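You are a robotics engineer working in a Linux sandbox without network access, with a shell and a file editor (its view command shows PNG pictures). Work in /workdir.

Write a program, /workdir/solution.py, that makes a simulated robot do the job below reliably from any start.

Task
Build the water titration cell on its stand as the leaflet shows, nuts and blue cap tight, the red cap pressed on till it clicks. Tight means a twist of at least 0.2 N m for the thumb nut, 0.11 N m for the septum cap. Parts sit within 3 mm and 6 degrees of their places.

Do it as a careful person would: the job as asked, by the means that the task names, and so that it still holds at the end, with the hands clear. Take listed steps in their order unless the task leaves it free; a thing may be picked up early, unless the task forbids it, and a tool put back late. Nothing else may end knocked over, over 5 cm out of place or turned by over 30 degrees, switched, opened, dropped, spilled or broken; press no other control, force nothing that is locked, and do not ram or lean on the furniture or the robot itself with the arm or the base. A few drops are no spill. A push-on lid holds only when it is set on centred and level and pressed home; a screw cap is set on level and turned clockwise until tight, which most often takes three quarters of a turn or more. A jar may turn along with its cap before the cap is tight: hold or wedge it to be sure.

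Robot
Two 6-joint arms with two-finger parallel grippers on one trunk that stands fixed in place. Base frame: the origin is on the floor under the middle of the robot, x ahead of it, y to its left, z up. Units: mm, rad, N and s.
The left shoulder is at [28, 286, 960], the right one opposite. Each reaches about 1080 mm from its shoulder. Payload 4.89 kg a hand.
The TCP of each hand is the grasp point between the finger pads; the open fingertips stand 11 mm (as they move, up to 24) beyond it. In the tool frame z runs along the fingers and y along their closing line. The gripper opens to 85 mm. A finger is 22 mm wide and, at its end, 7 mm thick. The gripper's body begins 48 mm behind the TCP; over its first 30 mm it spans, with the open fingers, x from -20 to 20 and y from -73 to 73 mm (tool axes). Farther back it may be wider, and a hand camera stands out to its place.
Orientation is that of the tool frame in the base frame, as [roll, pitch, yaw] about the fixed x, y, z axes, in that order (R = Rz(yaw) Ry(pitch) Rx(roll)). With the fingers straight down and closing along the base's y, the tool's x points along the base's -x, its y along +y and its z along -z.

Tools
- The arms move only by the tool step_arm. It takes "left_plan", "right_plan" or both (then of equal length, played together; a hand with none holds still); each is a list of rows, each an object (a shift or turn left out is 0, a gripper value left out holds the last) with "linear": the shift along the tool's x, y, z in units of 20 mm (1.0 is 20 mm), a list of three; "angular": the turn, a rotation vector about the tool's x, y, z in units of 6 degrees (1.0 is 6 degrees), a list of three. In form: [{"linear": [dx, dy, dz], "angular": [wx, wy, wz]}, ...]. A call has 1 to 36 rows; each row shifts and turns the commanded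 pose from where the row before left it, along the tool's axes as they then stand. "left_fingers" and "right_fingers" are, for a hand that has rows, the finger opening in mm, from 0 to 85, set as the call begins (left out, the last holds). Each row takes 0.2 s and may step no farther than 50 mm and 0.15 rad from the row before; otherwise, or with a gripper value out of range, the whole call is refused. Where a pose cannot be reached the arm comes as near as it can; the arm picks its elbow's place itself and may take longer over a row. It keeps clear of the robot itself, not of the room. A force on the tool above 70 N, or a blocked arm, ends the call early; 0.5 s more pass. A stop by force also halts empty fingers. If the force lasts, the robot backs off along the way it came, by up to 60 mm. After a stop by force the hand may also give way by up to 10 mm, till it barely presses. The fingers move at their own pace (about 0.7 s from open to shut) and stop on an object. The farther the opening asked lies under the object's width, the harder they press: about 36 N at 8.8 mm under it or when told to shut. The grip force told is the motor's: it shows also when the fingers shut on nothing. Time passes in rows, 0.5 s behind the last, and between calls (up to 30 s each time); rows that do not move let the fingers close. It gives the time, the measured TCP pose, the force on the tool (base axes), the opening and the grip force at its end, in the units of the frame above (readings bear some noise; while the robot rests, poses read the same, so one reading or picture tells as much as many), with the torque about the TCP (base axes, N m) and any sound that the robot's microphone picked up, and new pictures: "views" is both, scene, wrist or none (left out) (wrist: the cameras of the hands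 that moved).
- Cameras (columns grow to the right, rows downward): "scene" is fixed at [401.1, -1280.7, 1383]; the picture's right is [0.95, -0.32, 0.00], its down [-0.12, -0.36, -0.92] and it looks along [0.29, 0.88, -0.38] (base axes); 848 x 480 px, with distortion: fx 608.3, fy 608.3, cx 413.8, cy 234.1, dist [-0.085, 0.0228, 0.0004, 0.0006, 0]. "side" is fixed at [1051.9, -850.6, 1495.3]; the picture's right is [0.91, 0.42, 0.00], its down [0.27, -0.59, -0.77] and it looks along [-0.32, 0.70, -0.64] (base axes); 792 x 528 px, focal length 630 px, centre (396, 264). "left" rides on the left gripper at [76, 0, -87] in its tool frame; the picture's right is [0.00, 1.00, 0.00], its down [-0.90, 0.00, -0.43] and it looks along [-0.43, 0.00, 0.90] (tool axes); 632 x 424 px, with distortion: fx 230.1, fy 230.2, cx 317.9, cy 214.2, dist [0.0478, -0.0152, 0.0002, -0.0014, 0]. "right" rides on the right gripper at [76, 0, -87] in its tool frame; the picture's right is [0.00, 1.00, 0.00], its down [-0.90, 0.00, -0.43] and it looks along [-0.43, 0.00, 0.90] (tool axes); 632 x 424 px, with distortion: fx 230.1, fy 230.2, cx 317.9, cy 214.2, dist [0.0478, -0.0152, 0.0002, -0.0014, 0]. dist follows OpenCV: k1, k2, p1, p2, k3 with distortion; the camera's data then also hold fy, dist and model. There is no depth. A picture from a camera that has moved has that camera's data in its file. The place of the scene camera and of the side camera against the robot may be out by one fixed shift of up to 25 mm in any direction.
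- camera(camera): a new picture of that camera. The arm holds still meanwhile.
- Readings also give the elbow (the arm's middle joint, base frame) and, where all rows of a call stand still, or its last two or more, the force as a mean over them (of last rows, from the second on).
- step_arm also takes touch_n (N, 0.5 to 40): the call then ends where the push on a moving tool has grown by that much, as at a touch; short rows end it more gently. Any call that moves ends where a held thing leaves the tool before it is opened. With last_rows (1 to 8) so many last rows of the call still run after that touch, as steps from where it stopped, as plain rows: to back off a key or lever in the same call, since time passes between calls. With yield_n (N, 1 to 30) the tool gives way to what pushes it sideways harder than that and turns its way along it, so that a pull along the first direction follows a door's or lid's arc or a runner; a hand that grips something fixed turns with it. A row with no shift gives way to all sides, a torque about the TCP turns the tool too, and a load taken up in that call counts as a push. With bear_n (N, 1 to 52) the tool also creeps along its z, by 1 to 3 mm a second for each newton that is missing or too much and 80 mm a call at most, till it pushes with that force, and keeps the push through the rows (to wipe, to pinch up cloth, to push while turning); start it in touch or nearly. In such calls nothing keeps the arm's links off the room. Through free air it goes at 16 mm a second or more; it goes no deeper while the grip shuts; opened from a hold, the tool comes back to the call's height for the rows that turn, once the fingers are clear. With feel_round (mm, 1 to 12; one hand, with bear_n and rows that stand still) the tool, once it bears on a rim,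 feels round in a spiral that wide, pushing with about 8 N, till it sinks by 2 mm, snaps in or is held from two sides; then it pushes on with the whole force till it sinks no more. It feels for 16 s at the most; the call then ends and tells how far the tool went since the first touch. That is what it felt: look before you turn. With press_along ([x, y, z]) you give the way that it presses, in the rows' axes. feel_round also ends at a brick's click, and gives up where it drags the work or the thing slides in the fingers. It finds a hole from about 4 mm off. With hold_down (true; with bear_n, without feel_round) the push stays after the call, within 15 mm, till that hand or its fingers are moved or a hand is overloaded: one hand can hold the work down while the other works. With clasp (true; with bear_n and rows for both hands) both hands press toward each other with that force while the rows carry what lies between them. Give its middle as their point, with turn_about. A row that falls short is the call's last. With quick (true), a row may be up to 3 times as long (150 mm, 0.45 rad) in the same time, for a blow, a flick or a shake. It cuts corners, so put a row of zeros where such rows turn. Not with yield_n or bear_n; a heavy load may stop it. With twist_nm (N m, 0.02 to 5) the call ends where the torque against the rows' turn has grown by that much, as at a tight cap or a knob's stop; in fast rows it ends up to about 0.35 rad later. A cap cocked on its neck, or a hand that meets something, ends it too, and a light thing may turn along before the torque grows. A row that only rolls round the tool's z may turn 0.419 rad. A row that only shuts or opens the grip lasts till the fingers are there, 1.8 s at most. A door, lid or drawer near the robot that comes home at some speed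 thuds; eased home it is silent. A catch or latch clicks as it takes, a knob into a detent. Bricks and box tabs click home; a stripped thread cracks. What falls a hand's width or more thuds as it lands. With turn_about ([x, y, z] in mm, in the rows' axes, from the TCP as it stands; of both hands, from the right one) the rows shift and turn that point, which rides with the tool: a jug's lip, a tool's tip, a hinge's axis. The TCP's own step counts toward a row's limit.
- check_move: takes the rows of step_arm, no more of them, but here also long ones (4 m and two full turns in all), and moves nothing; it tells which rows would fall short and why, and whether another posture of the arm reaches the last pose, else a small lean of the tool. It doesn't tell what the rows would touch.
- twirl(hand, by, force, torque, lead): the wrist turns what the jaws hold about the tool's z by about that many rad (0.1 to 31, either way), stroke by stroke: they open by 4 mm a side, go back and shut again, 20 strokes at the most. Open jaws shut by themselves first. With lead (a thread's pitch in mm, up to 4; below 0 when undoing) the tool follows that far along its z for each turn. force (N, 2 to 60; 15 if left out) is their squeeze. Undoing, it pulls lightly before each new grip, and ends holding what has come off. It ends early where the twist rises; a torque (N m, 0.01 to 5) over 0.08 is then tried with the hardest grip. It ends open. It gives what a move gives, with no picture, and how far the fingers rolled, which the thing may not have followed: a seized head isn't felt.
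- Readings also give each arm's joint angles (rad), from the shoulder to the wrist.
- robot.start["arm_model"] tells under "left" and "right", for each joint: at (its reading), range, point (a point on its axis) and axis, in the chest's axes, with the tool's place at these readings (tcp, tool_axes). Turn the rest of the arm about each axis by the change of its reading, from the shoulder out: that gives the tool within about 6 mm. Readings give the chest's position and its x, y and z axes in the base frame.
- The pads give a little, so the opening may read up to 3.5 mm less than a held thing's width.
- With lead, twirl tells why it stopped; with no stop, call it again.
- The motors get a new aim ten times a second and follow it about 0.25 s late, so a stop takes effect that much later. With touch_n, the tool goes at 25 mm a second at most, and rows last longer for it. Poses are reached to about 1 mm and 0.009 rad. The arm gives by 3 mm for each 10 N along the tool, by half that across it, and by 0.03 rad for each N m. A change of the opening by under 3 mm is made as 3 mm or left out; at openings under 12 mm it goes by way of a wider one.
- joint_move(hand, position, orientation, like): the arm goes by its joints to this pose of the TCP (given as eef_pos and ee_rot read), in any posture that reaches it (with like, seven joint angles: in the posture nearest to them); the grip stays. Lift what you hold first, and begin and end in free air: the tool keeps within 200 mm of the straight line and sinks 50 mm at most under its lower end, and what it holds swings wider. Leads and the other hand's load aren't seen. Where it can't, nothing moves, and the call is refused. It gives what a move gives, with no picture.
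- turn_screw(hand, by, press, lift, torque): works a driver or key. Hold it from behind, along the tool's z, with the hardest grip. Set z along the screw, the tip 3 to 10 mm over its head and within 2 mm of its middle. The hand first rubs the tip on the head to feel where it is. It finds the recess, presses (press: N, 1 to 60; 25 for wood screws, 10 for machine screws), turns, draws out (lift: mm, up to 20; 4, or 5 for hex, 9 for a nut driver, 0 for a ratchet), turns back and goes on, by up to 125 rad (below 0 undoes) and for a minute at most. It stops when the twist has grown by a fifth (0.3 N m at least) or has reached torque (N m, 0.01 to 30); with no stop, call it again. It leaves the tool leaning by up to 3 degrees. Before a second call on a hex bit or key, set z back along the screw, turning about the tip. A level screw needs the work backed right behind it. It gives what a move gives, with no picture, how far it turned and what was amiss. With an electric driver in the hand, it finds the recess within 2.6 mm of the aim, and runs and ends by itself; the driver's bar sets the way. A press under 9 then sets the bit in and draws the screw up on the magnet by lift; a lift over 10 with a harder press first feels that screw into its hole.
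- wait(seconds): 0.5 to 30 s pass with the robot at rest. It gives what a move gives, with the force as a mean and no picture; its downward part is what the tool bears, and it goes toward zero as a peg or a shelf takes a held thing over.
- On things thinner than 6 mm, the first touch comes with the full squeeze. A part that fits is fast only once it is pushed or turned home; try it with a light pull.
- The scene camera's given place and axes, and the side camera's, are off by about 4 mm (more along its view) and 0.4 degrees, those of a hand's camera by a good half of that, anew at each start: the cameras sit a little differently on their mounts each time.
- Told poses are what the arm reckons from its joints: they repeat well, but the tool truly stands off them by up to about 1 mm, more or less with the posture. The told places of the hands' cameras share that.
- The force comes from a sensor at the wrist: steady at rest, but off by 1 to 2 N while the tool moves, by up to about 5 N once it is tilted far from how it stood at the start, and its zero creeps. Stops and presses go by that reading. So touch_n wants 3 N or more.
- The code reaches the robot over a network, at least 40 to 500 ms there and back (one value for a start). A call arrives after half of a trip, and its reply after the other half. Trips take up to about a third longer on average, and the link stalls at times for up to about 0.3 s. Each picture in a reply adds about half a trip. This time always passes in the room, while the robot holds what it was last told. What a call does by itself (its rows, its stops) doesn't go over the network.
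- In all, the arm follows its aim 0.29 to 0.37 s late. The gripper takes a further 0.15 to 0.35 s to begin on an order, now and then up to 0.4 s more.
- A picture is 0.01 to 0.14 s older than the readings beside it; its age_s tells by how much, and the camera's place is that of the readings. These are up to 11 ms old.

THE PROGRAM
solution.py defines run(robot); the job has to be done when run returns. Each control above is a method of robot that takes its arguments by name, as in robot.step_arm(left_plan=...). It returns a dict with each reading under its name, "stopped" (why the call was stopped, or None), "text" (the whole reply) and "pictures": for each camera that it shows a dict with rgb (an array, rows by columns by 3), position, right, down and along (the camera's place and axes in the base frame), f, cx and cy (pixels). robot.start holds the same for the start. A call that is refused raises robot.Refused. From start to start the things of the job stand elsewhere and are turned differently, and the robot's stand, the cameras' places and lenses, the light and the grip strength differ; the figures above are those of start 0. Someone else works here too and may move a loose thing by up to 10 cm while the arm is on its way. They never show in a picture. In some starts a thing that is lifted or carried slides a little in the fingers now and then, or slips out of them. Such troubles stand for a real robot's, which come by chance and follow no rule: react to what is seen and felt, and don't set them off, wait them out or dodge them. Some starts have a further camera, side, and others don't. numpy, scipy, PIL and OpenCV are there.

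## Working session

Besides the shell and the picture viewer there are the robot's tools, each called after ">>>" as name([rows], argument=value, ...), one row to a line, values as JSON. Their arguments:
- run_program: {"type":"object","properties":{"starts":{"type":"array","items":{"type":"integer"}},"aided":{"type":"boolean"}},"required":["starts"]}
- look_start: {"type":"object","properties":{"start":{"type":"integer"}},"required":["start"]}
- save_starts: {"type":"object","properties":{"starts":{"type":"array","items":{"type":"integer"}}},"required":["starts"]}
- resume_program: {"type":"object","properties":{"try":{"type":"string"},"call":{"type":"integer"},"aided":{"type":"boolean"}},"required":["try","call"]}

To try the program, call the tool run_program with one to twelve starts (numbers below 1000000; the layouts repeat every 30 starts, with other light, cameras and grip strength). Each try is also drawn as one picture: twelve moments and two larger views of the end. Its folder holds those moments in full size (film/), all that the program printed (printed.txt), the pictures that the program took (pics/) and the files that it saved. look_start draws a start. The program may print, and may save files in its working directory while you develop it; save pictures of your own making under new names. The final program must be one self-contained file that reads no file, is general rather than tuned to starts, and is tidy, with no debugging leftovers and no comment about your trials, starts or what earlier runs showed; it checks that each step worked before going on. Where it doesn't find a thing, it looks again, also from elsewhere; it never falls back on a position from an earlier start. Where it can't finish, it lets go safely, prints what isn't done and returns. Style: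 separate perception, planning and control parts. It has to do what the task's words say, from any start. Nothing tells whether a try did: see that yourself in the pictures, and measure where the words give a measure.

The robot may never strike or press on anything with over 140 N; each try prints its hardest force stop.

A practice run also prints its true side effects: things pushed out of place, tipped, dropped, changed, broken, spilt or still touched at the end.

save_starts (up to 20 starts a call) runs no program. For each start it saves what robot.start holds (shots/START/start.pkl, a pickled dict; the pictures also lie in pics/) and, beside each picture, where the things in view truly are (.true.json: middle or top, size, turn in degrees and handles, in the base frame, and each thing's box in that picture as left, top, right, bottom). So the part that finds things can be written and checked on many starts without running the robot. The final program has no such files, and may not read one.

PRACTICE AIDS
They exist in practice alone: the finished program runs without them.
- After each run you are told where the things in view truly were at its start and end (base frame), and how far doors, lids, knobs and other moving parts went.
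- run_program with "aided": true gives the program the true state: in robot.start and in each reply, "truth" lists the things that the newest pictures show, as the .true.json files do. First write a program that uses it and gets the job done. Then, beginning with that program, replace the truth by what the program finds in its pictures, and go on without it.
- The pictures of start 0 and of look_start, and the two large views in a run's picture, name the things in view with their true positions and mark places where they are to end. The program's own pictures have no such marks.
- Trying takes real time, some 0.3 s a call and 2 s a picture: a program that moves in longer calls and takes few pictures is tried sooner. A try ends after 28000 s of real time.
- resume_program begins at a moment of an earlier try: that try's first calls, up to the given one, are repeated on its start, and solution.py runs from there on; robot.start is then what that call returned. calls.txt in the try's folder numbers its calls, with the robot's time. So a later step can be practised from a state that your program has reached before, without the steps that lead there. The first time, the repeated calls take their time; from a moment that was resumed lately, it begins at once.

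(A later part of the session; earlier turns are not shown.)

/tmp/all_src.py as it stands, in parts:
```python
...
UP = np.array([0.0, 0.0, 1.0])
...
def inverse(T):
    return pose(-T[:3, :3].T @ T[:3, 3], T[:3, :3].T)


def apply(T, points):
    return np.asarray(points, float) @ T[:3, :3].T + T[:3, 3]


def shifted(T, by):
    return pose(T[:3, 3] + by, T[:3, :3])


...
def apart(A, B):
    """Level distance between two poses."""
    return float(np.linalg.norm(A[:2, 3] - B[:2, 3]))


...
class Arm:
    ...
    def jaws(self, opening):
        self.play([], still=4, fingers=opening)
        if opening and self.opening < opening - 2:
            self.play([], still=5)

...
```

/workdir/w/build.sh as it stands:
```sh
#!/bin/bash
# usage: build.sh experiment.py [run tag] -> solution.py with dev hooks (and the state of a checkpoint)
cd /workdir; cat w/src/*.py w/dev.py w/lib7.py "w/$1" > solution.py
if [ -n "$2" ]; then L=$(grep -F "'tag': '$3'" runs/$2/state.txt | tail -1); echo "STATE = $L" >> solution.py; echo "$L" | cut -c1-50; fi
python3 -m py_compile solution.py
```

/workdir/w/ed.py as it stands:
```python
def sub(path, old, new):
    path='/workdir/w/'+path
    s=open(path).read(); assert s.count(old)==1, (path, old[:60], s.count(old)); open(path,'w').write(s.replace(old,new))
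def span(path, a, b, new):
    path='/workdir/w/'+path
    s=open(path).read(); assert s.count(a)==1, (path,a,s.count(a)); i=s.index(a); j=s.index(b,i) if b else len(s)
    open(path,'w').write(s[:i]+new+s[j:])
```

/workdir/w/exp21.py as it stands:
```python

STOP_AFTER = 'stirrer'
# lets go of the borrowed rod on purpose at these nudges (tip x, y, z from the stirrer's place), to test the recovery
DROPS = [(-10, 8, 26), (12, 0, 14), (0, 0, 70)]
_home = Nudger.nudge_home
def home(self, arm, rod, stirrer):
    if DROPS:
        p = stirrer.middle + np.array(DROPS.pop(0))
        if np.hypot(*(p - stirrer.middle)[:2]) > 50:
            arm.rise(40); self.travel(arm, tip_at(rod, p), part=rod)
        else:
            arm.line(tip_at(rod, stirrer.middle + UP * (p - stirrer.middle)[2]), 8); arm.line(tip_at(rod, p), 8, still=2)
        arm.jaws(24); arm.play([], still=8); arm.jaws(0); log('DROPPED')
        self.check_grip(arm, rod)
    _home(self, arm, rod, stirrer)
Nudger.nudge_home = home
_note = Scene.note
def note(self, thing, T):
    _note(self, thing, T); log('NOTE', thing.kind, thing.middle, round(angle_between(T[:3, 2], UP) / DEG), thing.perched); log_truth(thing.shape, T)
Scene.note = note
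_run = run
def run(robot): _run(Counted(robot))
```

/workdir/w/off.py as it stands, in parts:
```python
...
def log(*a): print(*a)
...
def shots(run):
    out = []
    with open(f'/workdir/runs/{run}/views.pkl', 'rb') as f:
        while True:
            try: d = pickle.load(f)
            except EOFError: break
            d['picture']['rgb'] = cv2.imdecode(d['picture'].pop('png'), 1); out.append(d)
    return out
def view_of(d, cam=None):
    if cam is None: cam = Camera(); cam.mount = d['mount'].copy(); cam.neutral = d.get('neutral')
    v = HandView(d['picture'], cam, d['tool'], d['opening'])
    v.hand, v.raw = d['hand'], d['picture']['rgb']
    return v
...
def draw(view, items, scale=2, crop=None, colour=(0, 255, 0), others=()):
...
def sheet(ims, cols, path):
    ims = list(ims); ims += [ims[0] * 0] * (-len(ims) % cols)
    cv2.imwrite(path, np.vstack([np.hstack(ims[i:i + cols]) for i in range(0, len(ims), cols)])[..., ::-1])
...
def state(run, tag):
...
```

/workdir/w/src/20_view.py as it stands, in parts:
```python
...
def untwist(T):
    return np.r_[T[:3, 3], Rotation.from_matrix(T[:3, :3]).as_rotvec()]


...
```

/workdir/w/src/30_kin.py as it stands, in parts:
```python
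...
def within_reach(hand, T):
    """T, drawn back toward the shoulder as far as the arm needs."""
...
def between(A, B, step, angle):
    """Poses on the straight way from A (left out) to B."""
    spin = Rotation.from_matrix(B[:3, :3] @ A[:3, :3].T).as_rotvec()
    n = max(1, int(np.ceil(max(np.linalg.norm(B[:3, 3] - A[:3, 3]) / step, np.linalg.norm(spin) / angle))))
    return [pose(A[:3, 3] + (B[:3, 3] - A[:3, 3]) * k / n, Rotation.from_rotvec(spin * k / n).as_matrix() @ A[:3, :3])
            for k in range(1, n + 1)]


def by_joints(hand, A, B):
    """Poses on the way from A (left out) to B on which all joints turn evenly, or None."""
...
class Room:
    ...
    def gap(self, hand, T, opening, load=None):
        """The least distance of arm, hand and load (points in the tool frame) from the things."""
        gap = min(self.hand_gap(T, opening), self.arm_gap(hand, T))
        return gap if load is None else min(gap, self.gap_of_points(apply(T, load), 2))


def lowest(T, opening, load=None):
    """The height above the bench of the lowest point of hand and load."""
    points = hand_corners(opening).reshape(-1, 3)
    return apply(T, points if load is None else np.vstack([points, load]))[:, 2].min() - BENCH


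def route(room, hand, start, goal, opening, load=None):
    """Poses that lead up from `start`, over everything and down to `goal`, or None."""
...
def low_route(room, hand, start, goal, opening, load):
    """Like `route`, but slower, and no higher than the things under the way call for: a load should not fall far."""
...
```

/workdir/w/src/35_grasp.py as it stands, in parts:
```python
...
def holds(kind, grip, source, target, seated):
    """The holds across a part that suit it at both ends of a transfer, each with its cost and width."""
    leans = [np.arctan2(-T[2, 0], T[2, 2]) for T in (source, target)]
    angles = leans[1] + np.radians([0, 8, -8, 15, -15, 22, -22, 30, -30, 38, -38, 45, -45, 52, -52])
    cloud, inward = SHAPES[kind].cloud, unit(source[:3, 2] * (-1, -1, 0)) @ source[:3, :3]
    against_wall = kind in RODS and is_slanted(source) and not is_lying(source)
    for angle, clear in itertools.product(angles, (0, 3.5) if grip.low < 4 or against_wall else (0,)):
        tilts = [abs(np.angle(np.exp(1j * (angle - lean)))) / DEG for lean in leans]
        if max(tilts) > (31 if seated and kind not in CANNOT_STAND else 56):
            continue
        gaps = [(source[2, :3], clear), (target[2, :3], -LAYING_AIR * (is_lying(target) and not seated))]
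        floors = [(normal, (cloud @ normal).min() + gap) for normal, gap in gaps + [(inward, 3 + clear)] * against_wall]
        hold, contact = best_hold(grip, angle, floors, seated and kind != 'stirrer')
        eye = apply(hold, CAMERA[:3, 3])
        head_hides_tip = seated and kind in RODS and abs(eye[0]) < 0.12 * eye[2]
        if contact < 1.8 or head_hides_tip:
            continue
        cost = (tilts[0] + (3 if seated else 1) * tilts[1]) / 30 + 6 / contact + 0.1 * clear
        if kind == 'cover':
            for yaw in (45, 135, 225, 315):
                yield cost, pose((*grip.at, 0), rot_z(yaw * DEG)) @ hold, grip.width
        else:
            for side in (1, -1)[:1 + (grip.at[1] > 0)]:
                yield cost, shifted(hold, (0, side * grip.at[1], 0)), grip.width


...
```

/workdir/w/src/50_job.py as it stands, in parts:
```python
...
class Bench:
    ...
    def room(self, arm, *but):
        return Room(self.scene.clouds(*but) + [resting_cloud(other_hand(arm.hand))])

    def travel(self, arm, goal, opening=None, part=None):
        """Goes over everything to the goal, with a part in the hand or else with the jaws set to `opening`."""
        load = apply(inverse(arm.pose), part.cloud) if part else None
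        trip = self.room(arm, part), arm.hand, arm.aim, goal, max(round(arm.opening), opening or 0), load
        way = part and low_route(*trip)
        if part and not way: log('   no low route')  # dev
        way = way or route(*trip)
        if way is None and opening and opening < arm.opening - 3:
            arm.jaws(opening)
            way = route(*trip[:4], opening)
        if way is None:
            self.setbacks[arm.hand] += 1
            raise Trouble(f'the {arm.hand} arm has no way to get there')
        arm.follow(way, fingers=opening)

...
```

```bash
cd /workdir/w && python3 - <<'E'
from ed import *
sub('src/35_grasp.py', '''        floors = [(normal, (cloud @ normal).min() + gap) for normal, gap in gaps + [(inward, 3 + clear)] * against_wall]
''', '''        gaps += [(inward, 3 + clear)] if against_wall else []
        floors = [(normal, (cloud @ normal).min() + gap) for normal, gap in gaps]
''')
E
./build.sh exp21.py 045_start646 done2; cat src/40_arm.py
```

```text
{'tag': 'done2', 'call': 81, 'things': [{'kind': '


# ======================================================================================================
# Control
# ======================================================================================================

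class Trouble(Exception):
    """A step did not go as planned."""


class Arm:
    """One arm with its gripper and camera. `aim` follows the pose that the robot was last told."""

    GIVE = np.array([0.2, 0.2, 0.35])  # mm per N along the tool's axes

    def __init__(self, robot, hand):
        self.robot, self.hand = robot, hand
        self.camera, self.pads = Camera(), None
        self.take(robot.start)
        self.aim = self.pose
        self.from_camera = inverse(camera_pose(robot.start['pictures'][hand])) @ self.pose
        self.clicked = False

    def take(self, reply):
        self.reply = reply
        self.pose = pose(reply[self.hand + '_eef_pos'],
                         Rotation.from_euler('xyz', reply[self.hand + '_ee_rot']).as_matrix())
        self.opening = reply[self.hand + '_grip_width']
        self.force = np.array(reply.get(self.hand + '_mean force', reply[self.hand + '_wrist_force']), float)
        self.torque = np.array(reply[self.hand + '_torque'], float)

    def play(self, poses, still=0, fingers=None, **options):
        """Runs through the poses, one row each if they are close enough; returns why it was stopped, or None."""
        poses = [T for A, B in zip([self.aim] + poses, poses) for T in between(A, B, 48, 0.145)]
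        poses += [poses[-1] if poses else self.aim] * still
        if fingers is not None:
            options[self.hand + '_fingers'] = float(np.clip(fingers, 0, 85))
        for first in range(0, len(poses), 36):
            part = poses[first:first + 36]
            steps = [untwist(inverse(A) @ B) for A, B in zip([self.aim] + part, part)]
            rows = [{'linear': (s[:3] / 20).tolist(), 'angular': (s[3:] / (6 * DEG)).tolist()} for s in steps]
            try:
                self.take(self.robot.step_arm(**{self.hand + '_plan': rows}, **options))
            except self.robot.Refused as refusal:
                raise Trouble(f'a move was refused: {refusal}') from refusal
            self.clicked |= bool(re.search('heard:.*(click|snap)', self.reply['text']))
            self.aim = part[-1]
            trace(self, options)
            if self.reply['stopped']:
                self.aim = self.pose
                return self.reply['stopped']
        return None

    def line(self, goal, step, **options):
        return self.play(between(self.aim, goal, step, 0.13), **options)

    def follow(self, poses, **options):
        """A move through free air. If the arm falls a little short, it is sent on to the last pose."""
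        goal = poses[-1]
        for _ in range(3):
            stopped = self.play(poses, still=2, **options)
            short = np.linalg.norm(self.pose[:3, 3] - goal[:3, 3])
            self.aim = self.pose
            if stopped or short > 40:
                raise Trouble(f'the {self.hand} arm did not get through: {stopped or "it fell short"}')
            if short < 3:
                return
            poses = between(self.aim, goal, 5, 0.05)

    def rise(self, by):
        """Straight up, as far as the arm reaches."""
        self.follow([within_reach(self.hand, T) for T in between(self.aim, shifted(self.aim, UP * by), 12, 1)])

    def settle(self, goal, within=0.5):
        """A short, careful move through free air, corrected till the measured pose is the goal."""
        for _ in range(2):
            off = untwist(inverse(self.pose) @ goal)
            if np.linalg.norm(off[:3]) < within and np.linalg.norm(off[3:]) < 0.007:
                return
            if self.line(self.aim @ inverse(self.pose) @ goal, 5, still=1, touch_n=6):
                raise Trouble(f'the {self.hand} hand met something')
        if np.linalg.norm(self.pose[:3, 3] - goal[:3, 3]) > 3:
            self.aim = self.pose
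            raise Trouble(f'the {self.hand} arm does not reach')

    def lower(self, height, step=5.0, touch=4):
        """Straight down to this height of the TCP. Returns whether a touch stopped it: twice, to rule out noise."""
        for _ in range(5):
            before = self.pose[2, 3]
            if not self.line(shifted(self.aim, UP * (height - before)), step, touch_n=touch):
                return False
            if before - self.pose[2, 3] < 1.5:
                break
            step = 1.5 if self.pose[2, 3] - height < 20 else step
        return True

    def give(self, force):
        """How far the arm gives under a force."""
        axes = self.pose[:3, :3]
        return axes @ (self.GIVE * (force @ axes))

    def torque_about(self, point):
        """The torque on the tool about the upright through a point."""
        return self.torque[2] + np.cross(self.pose[:3, 3] - point, self.force)[2] / 1000

    def wring(self, poses, axis, twist):
        """Shuts the jaws and steps through a turn till it takes this twist, stays near it or pushes the hand aside."""
        slack, zero, last = self.torque_about(axis), self.force, 0
        self.jaws(0)
        for T in poses:
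            self.play([T], still=1)
            torque = self.torque_about(axis) - slack
            if torque > twist or min(torque, last) > 0.8 * twist or np.linalg.norm((self.force - zero)[:2]) > 14:
                return
            last = torque

    def feel_round(self, width, force):
        """Feels for a hole under the held part, and pushes the part in."""
        self.play([], still=2, feel_round=width, bear_n=force, press_along=(-UP @ self.aim[:3, :3]).tolist())
        self.aim = self.pose

    def push(self, force, zero, floor):
        """From a touch, pushes straight down with this force, but no deeper than the height `floor`."""
        for _ in range(8):
            missing = UP * force - (self.force - zero)
            if missing[2] < 0.1 * force or self.pose[2, 3] < floor:
                break
            missing *= min(1, 25 / missing[2])
            if self.line(shifted(self.aim, -self.give(missing)), 1.5, still=3):
                break

    def ease(self, zero):
        """Takes the load off the hand without moving it."""
        self.line(shifted(self.aim, self.give(self.force - zero)), 3)

    def jaws(self, opening):
        self.play([], still=4, fingers=opening)
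        if opening and self.opening < opening - 2:
            self.play([], still=5)

    def look(self):
        picture = self.robot.camera(camera=self.hand)['pictures'][self.hand]
        self.pose = camera_pose(picture) @ self.from_camera
        view = HandView(picture, self.camera, self.pose, self.opening)
        if self.pads is None:
            self.pads = calibrate_by_pads(view)
            view = HandView(picture, self.camera, self.pose, self.opening)
        keep(self, picture)
        return view
```

>>> resume_program(try="045_start646", call=81, aided=true)

```text
start 646: the program ran to its end; ended at 755 s after 229 calls; force stops 1, the hardest at 73 N; side effects: none; picture: runs/048_start646/film.png
truly, at the start (base frame, mm): titration cell middle [845.0, 133.0, 780.0], turned -167.0 degrees; cell stirrer middle [518.0, 86.0, 745.0], turned -121.0 degrees; seal ring middle [774.0, 302.0, 744.0], turned 172.0 degrees; cell cover middle [595.0, 301.0, 752.0], turned -101.0 degrees; septum middle [720.0, -255.0, 771.0], turned -84.0 degrees; electrode bush middle [672.0, -325.0, 752.0], turned -127.0 degrees; bored stopper middle [870.0, -107.0, 751.0], turned 142.0 degrees; indicator electrode middle [766.0, -227.0, 794.0], turned -84.0 degrees; drain tube middle [769.0, -274.0, 788.0], turned -84.0 degrees; generator electrode middle [839.0, -216.0, 783.0], turned -56.0 degrees; drying tube middle [532.0, -41.0, 775.0], turned -56.0 degrees; thumb nut middle [841.0, -2.0, 747.0], turned -9.0 degrees; thumb nut middle [517.0, -173.0, 747.0], turned 89.0 degrees; septum cap middle [550.0, -110.0, 750.0], turned 102.0 degrees; drying tube cap middle [851.0, -62.0, 746.0], turned 116.0 degrees; electrode holder middle [739.0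, -207.0, 755.0], turned -84.0 degrees
truly, at the end (base frame, mm): titration cell middle [719.0, 20.0, 806.0], turned 173.0 degrees; cell stirrer middle [702.0, 21.0, 775.0], turned 88.0 degrees; seal ring middle [719.0, 20.0, 846.0], turned 137.0 degrees; cell cover middle [595.0, 301.0, 752.0], turned -101.0 degrees; septum middle [720.0, -255.0, 771.0], turned -84.0 degrees; electrode bush middle [672.0, -325.0, 752.0], turned -127.0 degrees; bored stopper middle [870.0, -107.0, 751.0], turned 142.0 degrees; indicator electrode middle [765.0, -228.0, 794.0], turned -84.0 degrees; drain tube middle [709.0, 21.0, 801.0], turned 144.0 degrees; generator electrode middle [839.0, -216.0, 783.0], turned -56.0 degrees; drying tube middle [532.0, -41.0, 775.0], turned -56.0 degrees; thumb nut middle [841.0, -2.0, 747.0], turned -9.0 degrees; thumb nut middle [517.0, -173.0, 747.0], turned 89.0 degrees; septum cap middle [550.0, -110.0, 750.0], turned 102.0 degrees; drying tube cap middle [851.0, -62.0, 746.0], turned 116.0 degrees
Trying again, as the drain is not in the jaws.
Trying again, as the drain is not in the jaws.
Trying again, as the drain is not in the jaws.
Trying again, as the drain is not in the jaws.
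Trying again, as the left arm did not get through: stopped in row 17 (left hand): the force on the tool passed its limit at 73 N (the readings are from after the stop); the commanded pose is now the measured one.
Trying again, as the drain is not in the jaws.
Not done: centring the stirrer, cover, nut, nut, septum, blue cap, stopper, bush, drain, indicator, generator, drying tube, red cap.
```

```bash
cd /workdir && grep -E "DROPPED|NOTE|TRUE|PLAN|STAGE|TROUBLE|TAP|BAR|locate|seen|HOLE" runs/048_start646/log.txt | cut -c1-170
```

```text
PLAN borrow right 4.4 tilt [3, 0]
   seen drain [-0.01 -0.78 -0.01] 0.48
   HOLE [ 1.76  0.55 -0.09]
DROPPED
TROUBLE the drain is not in the jaws
   locate drain [(0.61, array([734.,  25., 808.]), 0.8), (0.17, array([752.,  26., 788.]), 1.0)]
   locate drain [(0.55, array([732.,  26., 806.]), 0.8), (0.38, array([752.,  26., 788.]), 1.0)]
NOTE drain [732.28  25.78 806.07] 37 True
   TRUE drain [ 1.7  0.2 -0.1] tilt 36
PLAN drain left 10.6 tilt [7, 30] hold [-19.3   0.   95.3] 17.0
   seen drain [-0.62 -1.06  1.09] 0.51
   TAP 0.0 0
PLAN borrow right 4.3 tilt [0, 0]
   seen drain [ 0.64 -2.44 -0.01] 0.33
   HOLE [-0.4   2.08  0.03]
DROPPED
TROUBLE the drain is not in the jaws
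   locate drain [(0.47, array([708.,  22., 801.]), 0.7), (0.43, array([706.,  23., 800.]), 0.8)]
   locate drain [(0.51, array([713.,  23., 804.]), 0.7), (0.42, array([690.,  12., 788.]), 1.0)]
NOTE drain [712.96  22.97 804.05] 43 True
   TRUE drain [-3. -1. -3.] tilt 47
PLAN drain left 9.6 tilt [5, 38] hold [-19.15   0.    94.89] 17.0
   seen drain [ 1.5  -1.02  1.  ] 0.55
TROUBLE the drain is not in the jaws
TROUBLE in recovering
   locate drain [(0.57, array([709.,  20., 802.]), 0.7), (0.3, array([690.,  13., 788.]), 1.0)]
   locate drain [(0.45, array([709.,  21., 804.]), 0.8), (0.38, array([689.,  12., 788.]), 1.0)]
   locate drain [(0.46, array([706.,  19., 805.]), 0.8), (0.39, array([689.,  13., 788.]), 1.0)]
   locate drain [(0.46, array([706.,  19., 805.]), 0.8), (0.39, array([689.,  12., 788.]), 1.0)]
   locate drain [(0.46, array([706.,  19., 805.]), 0.8), (0.39, array([689.,  12., 788.]), 1.0)]
NOTE drain [705.56  18.52 805.3 ] 33 True
   TRUE drain [ 3.4  2.5 -4.3] tilt 47
PLAN drain left 9.4 tilt [3, 30] hold [-19.3   0.   94.3] 22
   seen drain [-0.77 -2.27  1.24] 0.55
TROUBLE the drain is not in the jaws
   locate drain [(0.54, array([709.,  20., 803.]), 0.7), (0.27, array([691.,  13., 788.]), 1.0)]
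   locate drain [(0.51, array([708.,  20., 808.]), 0.8), (0.33, array([689.,  12., 788.]), 1.0)]
NOTE drain [707.84  19.77 808.25] 35 True
   TRUE drain [ 1.2  1.2 -7.3] tilt 47
PLAN drain left 9.2 tilt [13, 22] hold [-16.22   0.    96.81] 22
TROUBLE the left arm did not get through: stopped in row 17 (left hand): the force on the tool passed its limit at 73 N (the readings are from after the stop); the comman
PLAN drain left 9.2 tilt [13, 22] hold [-16.22   0.    96.81] 22
   seen drain [ 1.62 -2.2   1.51] 0.61
TROUBLE the drain is not in the jaws
   locate drain [(0.55, array([709.,  21., 803.]), 0.7), (0.28, array([690.,  13., 788.]), 1.0)]
   locate drain [(0.45, array([708.,  21., 806.]), 0.8), (0.35, array([688.,  12., 788.]), 1.0)]
   locate drain [(0.49, array([706.,  19., 806.]), 0.8), (0.33, array([692.,  13., 788.]), 1.0)]
NOTE drain [706.34  19.19 805.92] 33 True
   TRUE drain [ 2.7  1.8 -4.9] tilt 47
PLAN drain left 9.3 tilt [3, 30] hold [-19.3   0.   94.3] 22
   seen drain [ 2.97 -3.06  1.38] 0.62
TROUBLE the drain is not in the jaws
```

```bash
cd /workdir && grep -n -B22 -A12 "TROUBLE the left arm did not" runs/048_start646/log.txt | cut -c1-230; sed -n '/^def route/,$p' w/src/30_kin.py; sed -n '/^class Room/,/^def route/p' w/src/30_kin.py
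```

```text
198-   #244 578s l [695.4  15.8 856.9] off [ 0.3  0.1 -0.3] F [-0.4  0.7 -0.2] T [-0.08 -0.04 -0.01] w 4.0 0.1 {'fingers': 4.0}  
199-   #245 580s l [695.1  16.  902.4] off [0.  0.3 0.2] F [-1.   1.3 -0.2] T [-0.19 -0.16 -0.04] w 4.0 0.1   
200-   #246 586s l [ 399.6  539.4 1099.3] off [-0.4 -0.6 -0.7] F [-1.   1.3 -0.8] T [-0.18 -0.12 -0.02] w 4.0 0.0   
201-   #247 592s r [689.8 -23.5 955.3] off [-1.5  1.   2.3] F [0.4 0.1 0.3] T [0.05 0.07 0.  ] w 85.1 0.2 {'fingers': 85.0}  
202-   shot 46
203-   #249 597s r [ 402.7 -540.9 1100. ] off [ 2.7 -0.9  0. ] F [-0.7 -0.2 -0.2] T [ 0.06 -0.06 -0.01] w 85.1 0.0   
204-   #250 604s l [785.2   8.8 951.8] off [-0.8 -0.4 -1.2] F [-1.   0.5 -0.2] T [-0.16 -0.13 -0.02] w 85.1 0.0 {'fingers': 85.0}  
205-   shot 47
206-   #252 605s l [691.7  44.6 954. ] off [0.2 1.  1. ] F [-1.1  1.  -0.7] T [-0.09 -0.09 -0.01] w 85.1 0.2 {'fingers': 85.0}  
207-   shot 48
208-   locate drain [(0.54, array([709.,  20., 803.]), 0.7), (0.27, array([691.,  13., 788.]), 1.0)]
209-   #254 611s l [771.4 -59.3 890.4] off [ 0.1 -0.5 -0.2] F [-0.3  1.  -0.4] T [-0.26 -0.08 -0.01] w 85.1 0.0 {'fingers': 85.0}  
210-   shot 49
211-   #256 615s l [809.7  20.  890.7] off [-0.  -0.1  0.1] F [-0.7  0.8 -0.1] T [-0.13 -0.14 -0.02] w 85.1 0.1 {'fingers': 85.0}  
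212-   shot 50
213-   #258 618s l [771.3  99.6 890.8] off [-0.5  0.2  0.2] F [-0.9  1.2 -0.3] T [-0.15 -0.1  -0.01] w 85.1 0.0 {'fingers': 85.0}  
214-   shot 51
215-   locate drain [(0.51, array([708.,  20., 808.]), 0.8), (0.33, array([689.,  12., 788.]), 1.0)]
216-NOTE drain [707.84  19.77 808.25] 35 True
217-   TRUE drain [ 1.2  1.2 -7.3] tilt 47
218-PLAN drain left 9.2 tilt [13, 22] hold [-16.22   0.    96.81] 22
219-   #260 627s l [745.7  78.1 891.2] off [ 53.8  64.3 -14.6] F [ 5.6 -0.4  0.8] T [-0.12  0.09 -0.1 ] w 24.8 0.4 {'fingers': 22.0} stopped in row 17 (left hand): the force on the tool passed its limit at 73 N (the readings are f
220:TROUBLE the left arm did not get through: stopped in row 17 (left hand): the force on the tool passed its limit at 73 N (the readings are from after the stop); the commanded pose is now the measured one
221-   #261 628s l [742.6  79.  890.8] off [-3.1  0.9 -0.4] F [1.4 1.5 0.3] T [-0.11 -0.18 -0.06] w 28.8 1.3   ['stops so far: 1, the hardest at 73 N']
222-   #262 630s l [741.9  78.4 890.3] off [-3.8  0.3 -0.9] F [-0.2  1.1 -0.2] T [-0.16 -0.07 -0.04] w 32.8 0.0 {'fingers': 32.8}  ['stops so far: 1, the hardest at 73 N']
223-   #263 632s l [741.9  78.2 935.2] off [-3.8  0.1 -1. ] F [-0.5  1.1 -0.3] T [-0.13 -0.11 -0.06] w 32.8 0.0   ['stops so far: 1, the hardest at 73 N']
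224-   #264 633s l [746.1  78.7 936.1] off [ 0.4  0.6 -0.1] F [-0.9  1.2 -0.7] T [-0.13 -0.19 -0.07] w 32.8 0.0   ['stops so far: 1, the hardest at 73 N']
225-PLAN drain left 9.2 tilt [13, 22] hold [-16.22   0.    96.81] 22
226-   #265 638s l [691.6  13.5 906.4] off [-0.3 -0.3  0.6] F [-0.5  0.8 -0.2] T [-0.05 -0.08 -0.06] w 22.1 0.0 {'fingers': 22.0}  ['stops so far: 1, the hardest at 73 N']
227-   shot 52
228-   seen drain [ 1.62 -2.2   1.51] 0.61
229-   #267 639s l [691.   12.8 906.6] off [-0.   0.2  0.2] F [-0.1  0.7 -0.7] T [-0.09 -0.03 -0.04] w 22.1 0.2 {'touch_n': 6}  ['stops so far: 1, the hardest at 73 N']
230-   #268 640s l [690.8  14.3 906.3] off [-0.2  0.3  0. ] F [-0.6  0.8 -0.1] T [-0.11 -0.07 -0.07] w 22.1 0.1 {'touch_n': 6}  ['stops so far: 1, the hardest at 73 N']
231-   #269 643s l [691.5  13.7 862.4] off [ 0.5 -0.3  0.1] F [-0.8  0.9  0.3] T [-0.11 -0.15 -0.07] w 22.1 0.0 {'touch_n': 4}  ['stops so far: 1, the hardest at 73 N']
232-   #270 644s l [691.   14.2 862.5] off [ 0.6 -0.4  0.2] F [-0.1  0.9  0.4] T [-0.16 -0.1  -0.08] w 22.1 0.1 {'touch_n': 6}  ['stops so far: 1, the hardest at 73 N']
def route(room, hand, start, goal, opening, load=None):
    """Poses that lead up from `start`, over everything and down to `goal`, or None."""
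    near = apart(start, goal) < 110 and np.linalg.norm(untwist(inverse(start) @ goal)[3:]) < 0.5
    ends = [min(room.gap(hand, T, opening, load) - 1.5, 12) for T in (start, goal)]
    heights = [lowest(T, opening, load) for T in (start, goal)]

    def rise(T, by):
        return [within_reach(hand, P) for P in between(T, shifted(T, UP * by), 20, 1)] if by > 1 else []

    def clear(poses, margin):
        return all(room.gap(hand, T, opening, load) >= margin for T in poses)

    for level in ([min(heights), max(heights)] if near else []) + list(range(125, 400, 30)):
        up, down = ([T] + rise(T, level - height) for T, height in zip((start, goal), heights))
        across = by_joints(hand, up[-1], down[-1])
        if across is None:
            continue
        across = [within_reach(hand, shifted(T, UP * max(0, level - lowest(T, opening, load))))
                  for T in across[:-1]] + across[-1:]
        dense = [T for A, B in zip([up[-1]] + across, across) for T in between(A, B, 22, 0.1)]
        if clear(dense, min(ends) if level < 125 else 12) and clear(up[1:], ends[0]) and clear(down[1:], ends[1]):
            return up[2:-1:2] + up[1:][-1:] + across + down[-3:0:-2] + down[:1] * (len(down) > 1)
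    return None


def low_route(room, hand, start, goal, opening, load):
    """Like `route`, but slower, and no higher than the things under the way call for: a load should not fall far."""
    def at(T, level):
        return within_reach(hand, shifted(T, UP * (level - lowest(T, opening, load))))

    def needed(T):
        free = (level for level in range(28, 400, 12) if room.gap(hand, at(T, level), opening, load) > 14)
        return next(free, 388) + 12

    ends = [lowest(T, opening, load) for T in (start, goal)]
    way = by_joints(hand, at(start, max(ends[0], 40)), at(goal, max(ends[1], 40)))
    if way is None:
        return None
    way = [start] + [T for A, B in zip([at(start, max(ends[0], 40))] + way, way) for T in between(A, B, 20, 0.07)]
    levels = np.array([needed(T) for T in way], float)
    levels[[0, -1]] = np.maximum(levels[[0, -1]], ends)
    rows_apart = np.abs(np.arange(len(way))[:, None] - np.arange(len(way)))
    across = [at(T, level) for T, level in zip(way, (levels - 20 * np.maximum(rows_apart - 1, 0)).max(1))]
    up, down = between(start, across[0], 20, 1), between(across[-1], goal, 20, 1)
    margins = [min(room.gap(hand, T, opening, load) - 1.5, 12) for T in (start, goal)]
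    for poses, margin in ((up, margins[0]), (across, 12), (down, margins[1])):
        if any(room.gap(hand, T, opening, load) < margin or joints(hand, T, slack=6) is None for T in poses):
            return None
    return up + across[1:] + down


CAMERA = pose((76, 0, -87), np.array([[0, -0.9028, -0.4301], [1, 0, 0], [0, -0.4301, 0.9028]]))


def leaning(yaw, tilt):
    """Tool axes with level jaws: the fingers point down, and by `tilt` toward `yaw`, away from the camera."""
    return rot_z(yaw) @ rot_y(-tilt) @ DOWN


def bearing(hand, point):
    """The direction in which the arm reaches out to a point."""
    return arm_plane(hand, pose(point, DOWN))[0]


def resting(hand):
    return pose((400, 540 * SIDE[hand], 1100), leaning(0.6 * SIDE[hand], 0))


def resting_cloud(hand):
    """Points round a resting arm, which the other arm has to keep well away from."""
    T = resting(hand)
    centres = np.vstack([arm_balls(hand, T), apply(T, np.outer(np.arange(-200, 1, 50), UP))])
    return (centres[:, None] + 135 * unit(np.array(list(itertools.product((-1, 0, 1), repeat=3))))).reshape(-1, 3)
class Room:
    """What a hand must keep clear of: the bench, and a cloud of points for each thing."""

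    def __init__(self, clouds):
        self.clouds = [(cloud, cloud.min(0), cloud.max(0)) for cloud in clouds]

    def hand_gap(self, T, opening, within=16.0):
        """The hand's distance from the things, as far as it is under `within`."""
        frames, halves = hand_boxes(opening)
        frames = T @ frames
        spans = np.einsum('kij,kj->ki', np.abs(frames[:, :3, :3]), halves) + within
        lows, highs = frames[:, :3, 3] - spans, frames[:, :3, 3] + spans
        gap = within
        for cloud, low, high in self.clouds:
            for j in np.flatnonzero(((lows < high) & (highs > low)).all(1)):
                beyond = np.abs((cloud - frames[j, :3, 3]) @ frames[j, :3, :3]) - halves[j]
                outside = np.maximum(beyond, 0)
                gap = min(gap, np.sqrt(np.einsum('ij,ij->i', outside, outside).min()))
        return gap

    def gap_of_points(self, points, radius, within=16.0):
        """The distance of balls round these points from the things."""
        gap = within
        for cloud, low, high in self.clouds:
            near = points[((points > low - radius - gap) & (points < high + radius + gap)).all(1)]
            if len(near):
                gap = min(gap, cdist(near, cloud).min() - radius)
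        return gap

    def arm_gap(self, hand, T):
        balls = arm_balls(hand, T)
        return min(self.gap_of_points(balls, 62), balls[:, 2].min() - 62 - BENCH)

    def gap(self, hand, T, opening, load=None):
        """The least distance of arm, hand and load (points in the tool frame) from the things."""
        gap = min(self.hand_gap(T, opening), self.arm_gap(hand, T))
        return gap if load is None else min(gap, self.gap_of_points(apply(T, load), 2))


def lowest(T, opening, load=None):
    """The height above the bench of the lowest point of hand and load."""
    points = hand_corners(opening).reshape(-1, 3)
    return apply(T, points if load is None else np.vstack([points, load]))[:, 2].min() - BENCH


def route(room, hand, start, goal, opening, load=None):
```

```bash
cd /workdir && grep -n -A32 "tilt \[5, 38\]" runs/048_start646/log.txt | cut -c1-200
```

```text
103:PLAN drain left 9.6 tilt [5, 38] hold [-19.15   0.    94.89] 17.0
104-   #163 397s l [694.5  13.9 900. ] off [ 0.5 -0.2  0.8] F [-0.7  1.3 -0.2] T [-0.2  -0.16 -0.02] w 17.6 0.2 {'fingers': 17.0}  
105-   shot 18
106-   seen drain [ 1.5  -1.02  1.  ] 0.55
107-   #165 398s l [694.2  13.9 899.6] off [-0.3  0.3 -0.4] F [-1.1  1.3 -0.5] T [-0.18 -0.17 -0.03] w 17.6 0.1 {'touch_n': 6}  
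108-   #166 399s l [694.2  15.1 900.5] off [-0.1  0.4 -0.5] F [-0.8  1.2 -0.7] T [-0.18 -0.13 -0.04] w 17.6 0.1 {'touch_n': 6}  
109-   #167 402s l [693.9  15.  856.9] off [-0.4  0.3 -0.2] F [-0.7  1.4 -0.5] T [-0.21 -0.1  -0.03] w 17.6 0.0 {'touch_n': 4}  
110-   #168 403s l [694.1  14.9 852.9] off [-0.2  0.2  0.1] F [-0.2  0.9  0.4] T [-0.13 -0.09 -0.03] w 17.6 0.3 {'touch_n': 3}  
111-   #169 405s l [694.1  14.8 853.7] off [-0.2  0.1  0.9] F [-0.1  1.4  1.5] T [-0.17 -0.07 -0.04] w 0.0 26.3 {'fingers': 0.0}  
112-TROUBLE the drain is not in the jaws
113-   #170 407s l [694.1  14.8 853.7] off [-0.2  0.1  0.9] F [-0.1  1.5  1.8] T [-0.17 -0.1  -0.04] w 0.0 25.6   
114-   #171 408s l [694.2  14.8 853.5] off [-0.1  0.1  0.7] F [-0.   1.6  2.1] T [-0.21 -0.05 -0.04] w 0.0 11.7 {'fingers': 4.0}  
115-   #172 410s l [694.2  14.8 853.5] off [-0.1  0.1  0.7] F [-0.1  1.6  2.1] T [-0.19 -0.09 -0.04] w 0.0 11.8   
116-   #173 411s l [694.   14.7 886.7] off [ -0.3  -0.  -11.1] F [-1.   1.9 -1. ] T [-0.27 -0.16 -0.06] w 4.0 0.2  stopped in row 4 (left hand): the held thing left the tool 
117-TROUBLE in recovering
118-   #174 418s l [ 400.   539.4 1100.4] off [ 0.  -0.6  0.4] F [-1.1  1.  -0.6] T [-0.12 -0.1  -0.01] w 4.0 0.1   
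119-   #175 423s r [686.5 -27.3 952.4] off [-0.6  0.5 -0.6] F [0.6 0.3 0.2] T [ 0.08  0.06 -0.02] w 85.1 0.0 {'fingers': 85.0}  
120-   shot 19
121-   #177 429s r [ 399.4 -539.4 1099.6] off [-0.6  0.6 -0.4] F [-0.5 -0.2  0.2] T [ 0.04 -0.01  0.  ] w 85.1 0.0   
122-   #178 435s l [784.1   8.5 951.2] off [ 2.3  2.6 -1.8] F [-0.7  0.5 -0.6] T [-0.14 -0.09  0.02] w 85.1 0.0 {'fingers': 85.0}  
123-   #179 436s l [782.    6.1 953.5] off [0.2 0.2 0.5] F [-0.1  0.7 -0.8] T [-0.1  -0.05 -0.01] w 85.1 0.0 {'fingers': 85.0}  
124-   shot 20
125-   #181 438s l [686.7  40.5 952.4] off [-0.7  0.3 -0.6] F [-0.7  1.  -0.5] T [-0.12 -0.04 -0.02] w 85.1 0.1 {'fingers': 85.0}  
126-   shot 21
127-   locate drain [(0.57, array([709.,  20., 802.]), 0.7), (0.3, array([690.,  13., 788.]), 1.0)]
128-   #183 445s l [771.3 -59.3 889.5] off [-0.3 -0.5 -0.5] F [-0.6  1.  -0.5] T [-0.25 -0.12 -0.01] w 85.1 0.0 {'fingers': 85.0}  
129-   shot 22
130-   #185 448s l [810.2  19.7 890.3] off [ 0.1 -0.5  0.3] F [-0.8  0.9 -0.3] T [-0.16 -0.16 -0.01] w 85.1 0.0 {'fingers': 85.0}  
131-   shot 23
132-   #187 452s l [771.6  99.5 890.4] off [-0.5  0.1  0.4] F [-0.7  1.1 -0.6] T [-0.13 -0.21  0.  ] w 85.1 0.0 {'fingers': 85.0}  
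133-   shot 24
134-   locate drain [(0.45, array([709.,  21., 804.]), 0.8), (0.38, array([689.,  12., 788.]), 1.0)]
135-   #189 462s l [ 401.4  540.3 1100.5] off [1.4 0.3 0.5] F [-1.   1.3 -0.7] T [-0.15 -0.12 -0.01] w 85.1 0.2   
```

```bash
cd /workdir/w && python3 - <<'E'
from ed import *
span('src/30_kin.py', 'def route(', 'def low_route(', '''def route(room, hand, start, goal, openings, load=None):
    """Poses that lead up from `start`, over everything and down to `goal`, or None.

    On the way, the jaws may go from one of their `openings` to the other.
    """
    wide, narrow = max(openings), min(openings)
    near = apart(start, goal) < 110 and np.linalg.norm(untwist(inverse(start) @ goal)[3:]) < 0.5
    ends = [min(room.gap(hand, T, wide, load) - 1.5, 12) for T in (start, goal)]
    heights = [lowest(T, narrow, load) for T in (start, goal)]

    def rise(T, by):
        return [within_reach(hand, P) for P in between(T, shifted(T, UP * by), 20, 1)] if by > 1 else []

    def clear(poses, margin, *openings):
        return all(room.gap(hand, T, opening, load) >= margin for opening in set(openings) for T in poses)

    for level in ([min(heights), max(heights)] if near else []) + list(range(125, 400, 30)):
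        up, down = ([T] + rise(T, level - height) for T, height in zip((start, goal), heights))
        across = by_joints(hand, up[-1], down[-1])
        if across is None:
            continue
        across = [within_reach(hand, shifted(T, UP * max(0, level - lowest(T, narrow, load))))
                  for T in across[:-1]] + across[-1:]
        dense = [T for A, B in zip([up[-1]] + across, across) for T in between(A, B, 22, 0.1)]
        if (clear(dense, max(min(ends), 2) if level < 125 else 12, wide, narrow)
                and clear(up[1:], ends[0], wide) and clear(down[1:], ends[1], wide)):
            return up[2:-1:2] + up[1:][-1:] + across + down[-3:0:-2] + down[:1] * (len(down) > 1)
    return None


''')
span('src/50_job.py', "        load = apply(inverse(arm.pose), part.cloud) if part else None", "        if way is None:\n            self.setbacks", '''        load, now = apply(inverse(arm.pose), part.cloud) if part else None, round(arm.opening)
        trip = self.room(arm, part), arm.hand, arm.aim, goal
        way = part and low_route(*trip, now, load)
        if part and not way: log('   no low route')  # dev
        way = way or route(*trip, (now, opening or now), load)
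        if way is None and opening and opening < now - 3:
            arm.jaws(opening)
            way = route(*trip, [opening])
''')
E
cat > t67.py <<'E'
from off import *
S = {d['n']: d for d in shots('048_start646')}
sc = state('045_start646', 'done2'); rod = sc['drain']
ims = []
for n in (15, 16, 17, 18, 22, 23, 24, 52):
    v = view_of(S[n]); ims.append(draw(v, [], 4, (np.array([709, 20, 810.]), 70)))
sheet(ims, 4, 'a.png')
E
python3 t67.py; grep -nE "shot|NOTE|TRUE" ../runs/048_start646/log.txt | sed -n 1,40p | tr '\n' ';' | cut -c1-900; sed -n '/^def best_of/,/^def clearer/p' src/20_view.py
```

```text
4:   shot 1;12:   shot 2;27:   shot 3;29:   shot 4;33:   shot 5;36:   shot 6;38:   shot 7;40:   shot 8;42:NOTE drain [732.28  25.78 806.07] 37 True;43:   TRUE drain [ 1.7  0.2 -0.1] tilt 36;46:   shot 9;65:   shot 10;72:   shot 11;87:   shot 12;89:   shot 13;92:   shot 14;95:   shot 15;97:   shot 16;99:   shot 17;101:NOTE drain [712.96  22.97 804.05] 43 True;102:   TRUE drain [-3. -1. -3.] tilt 47;105:   shot 18;120:   shot 19;124:   shot 20;126:   shot 21;129:   shot 22;131:   shot 23;133:   shot 24;137:   shot 25;140:   shot 26;142:   shot 27;145:   shot 28;147:   shot 29;149:   shot 30;151:   shot 31;154:   shot 32;156:   shot 33;158:   shot 34;160:   shot 35;163:   shot 36;
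def best_of(shape, poses, views, shifts, others=(), measure=edge_match):
    """The best match among these poses, each tried at all the shifts."""
    matches = np.array([measure(shape, T, views, shifts, others) for T in poses])
    k, j = np.unravel_index(matches.argmax(), matches.shape)
    return matches[k, j], shifted(poses[k], shifts[j])
```

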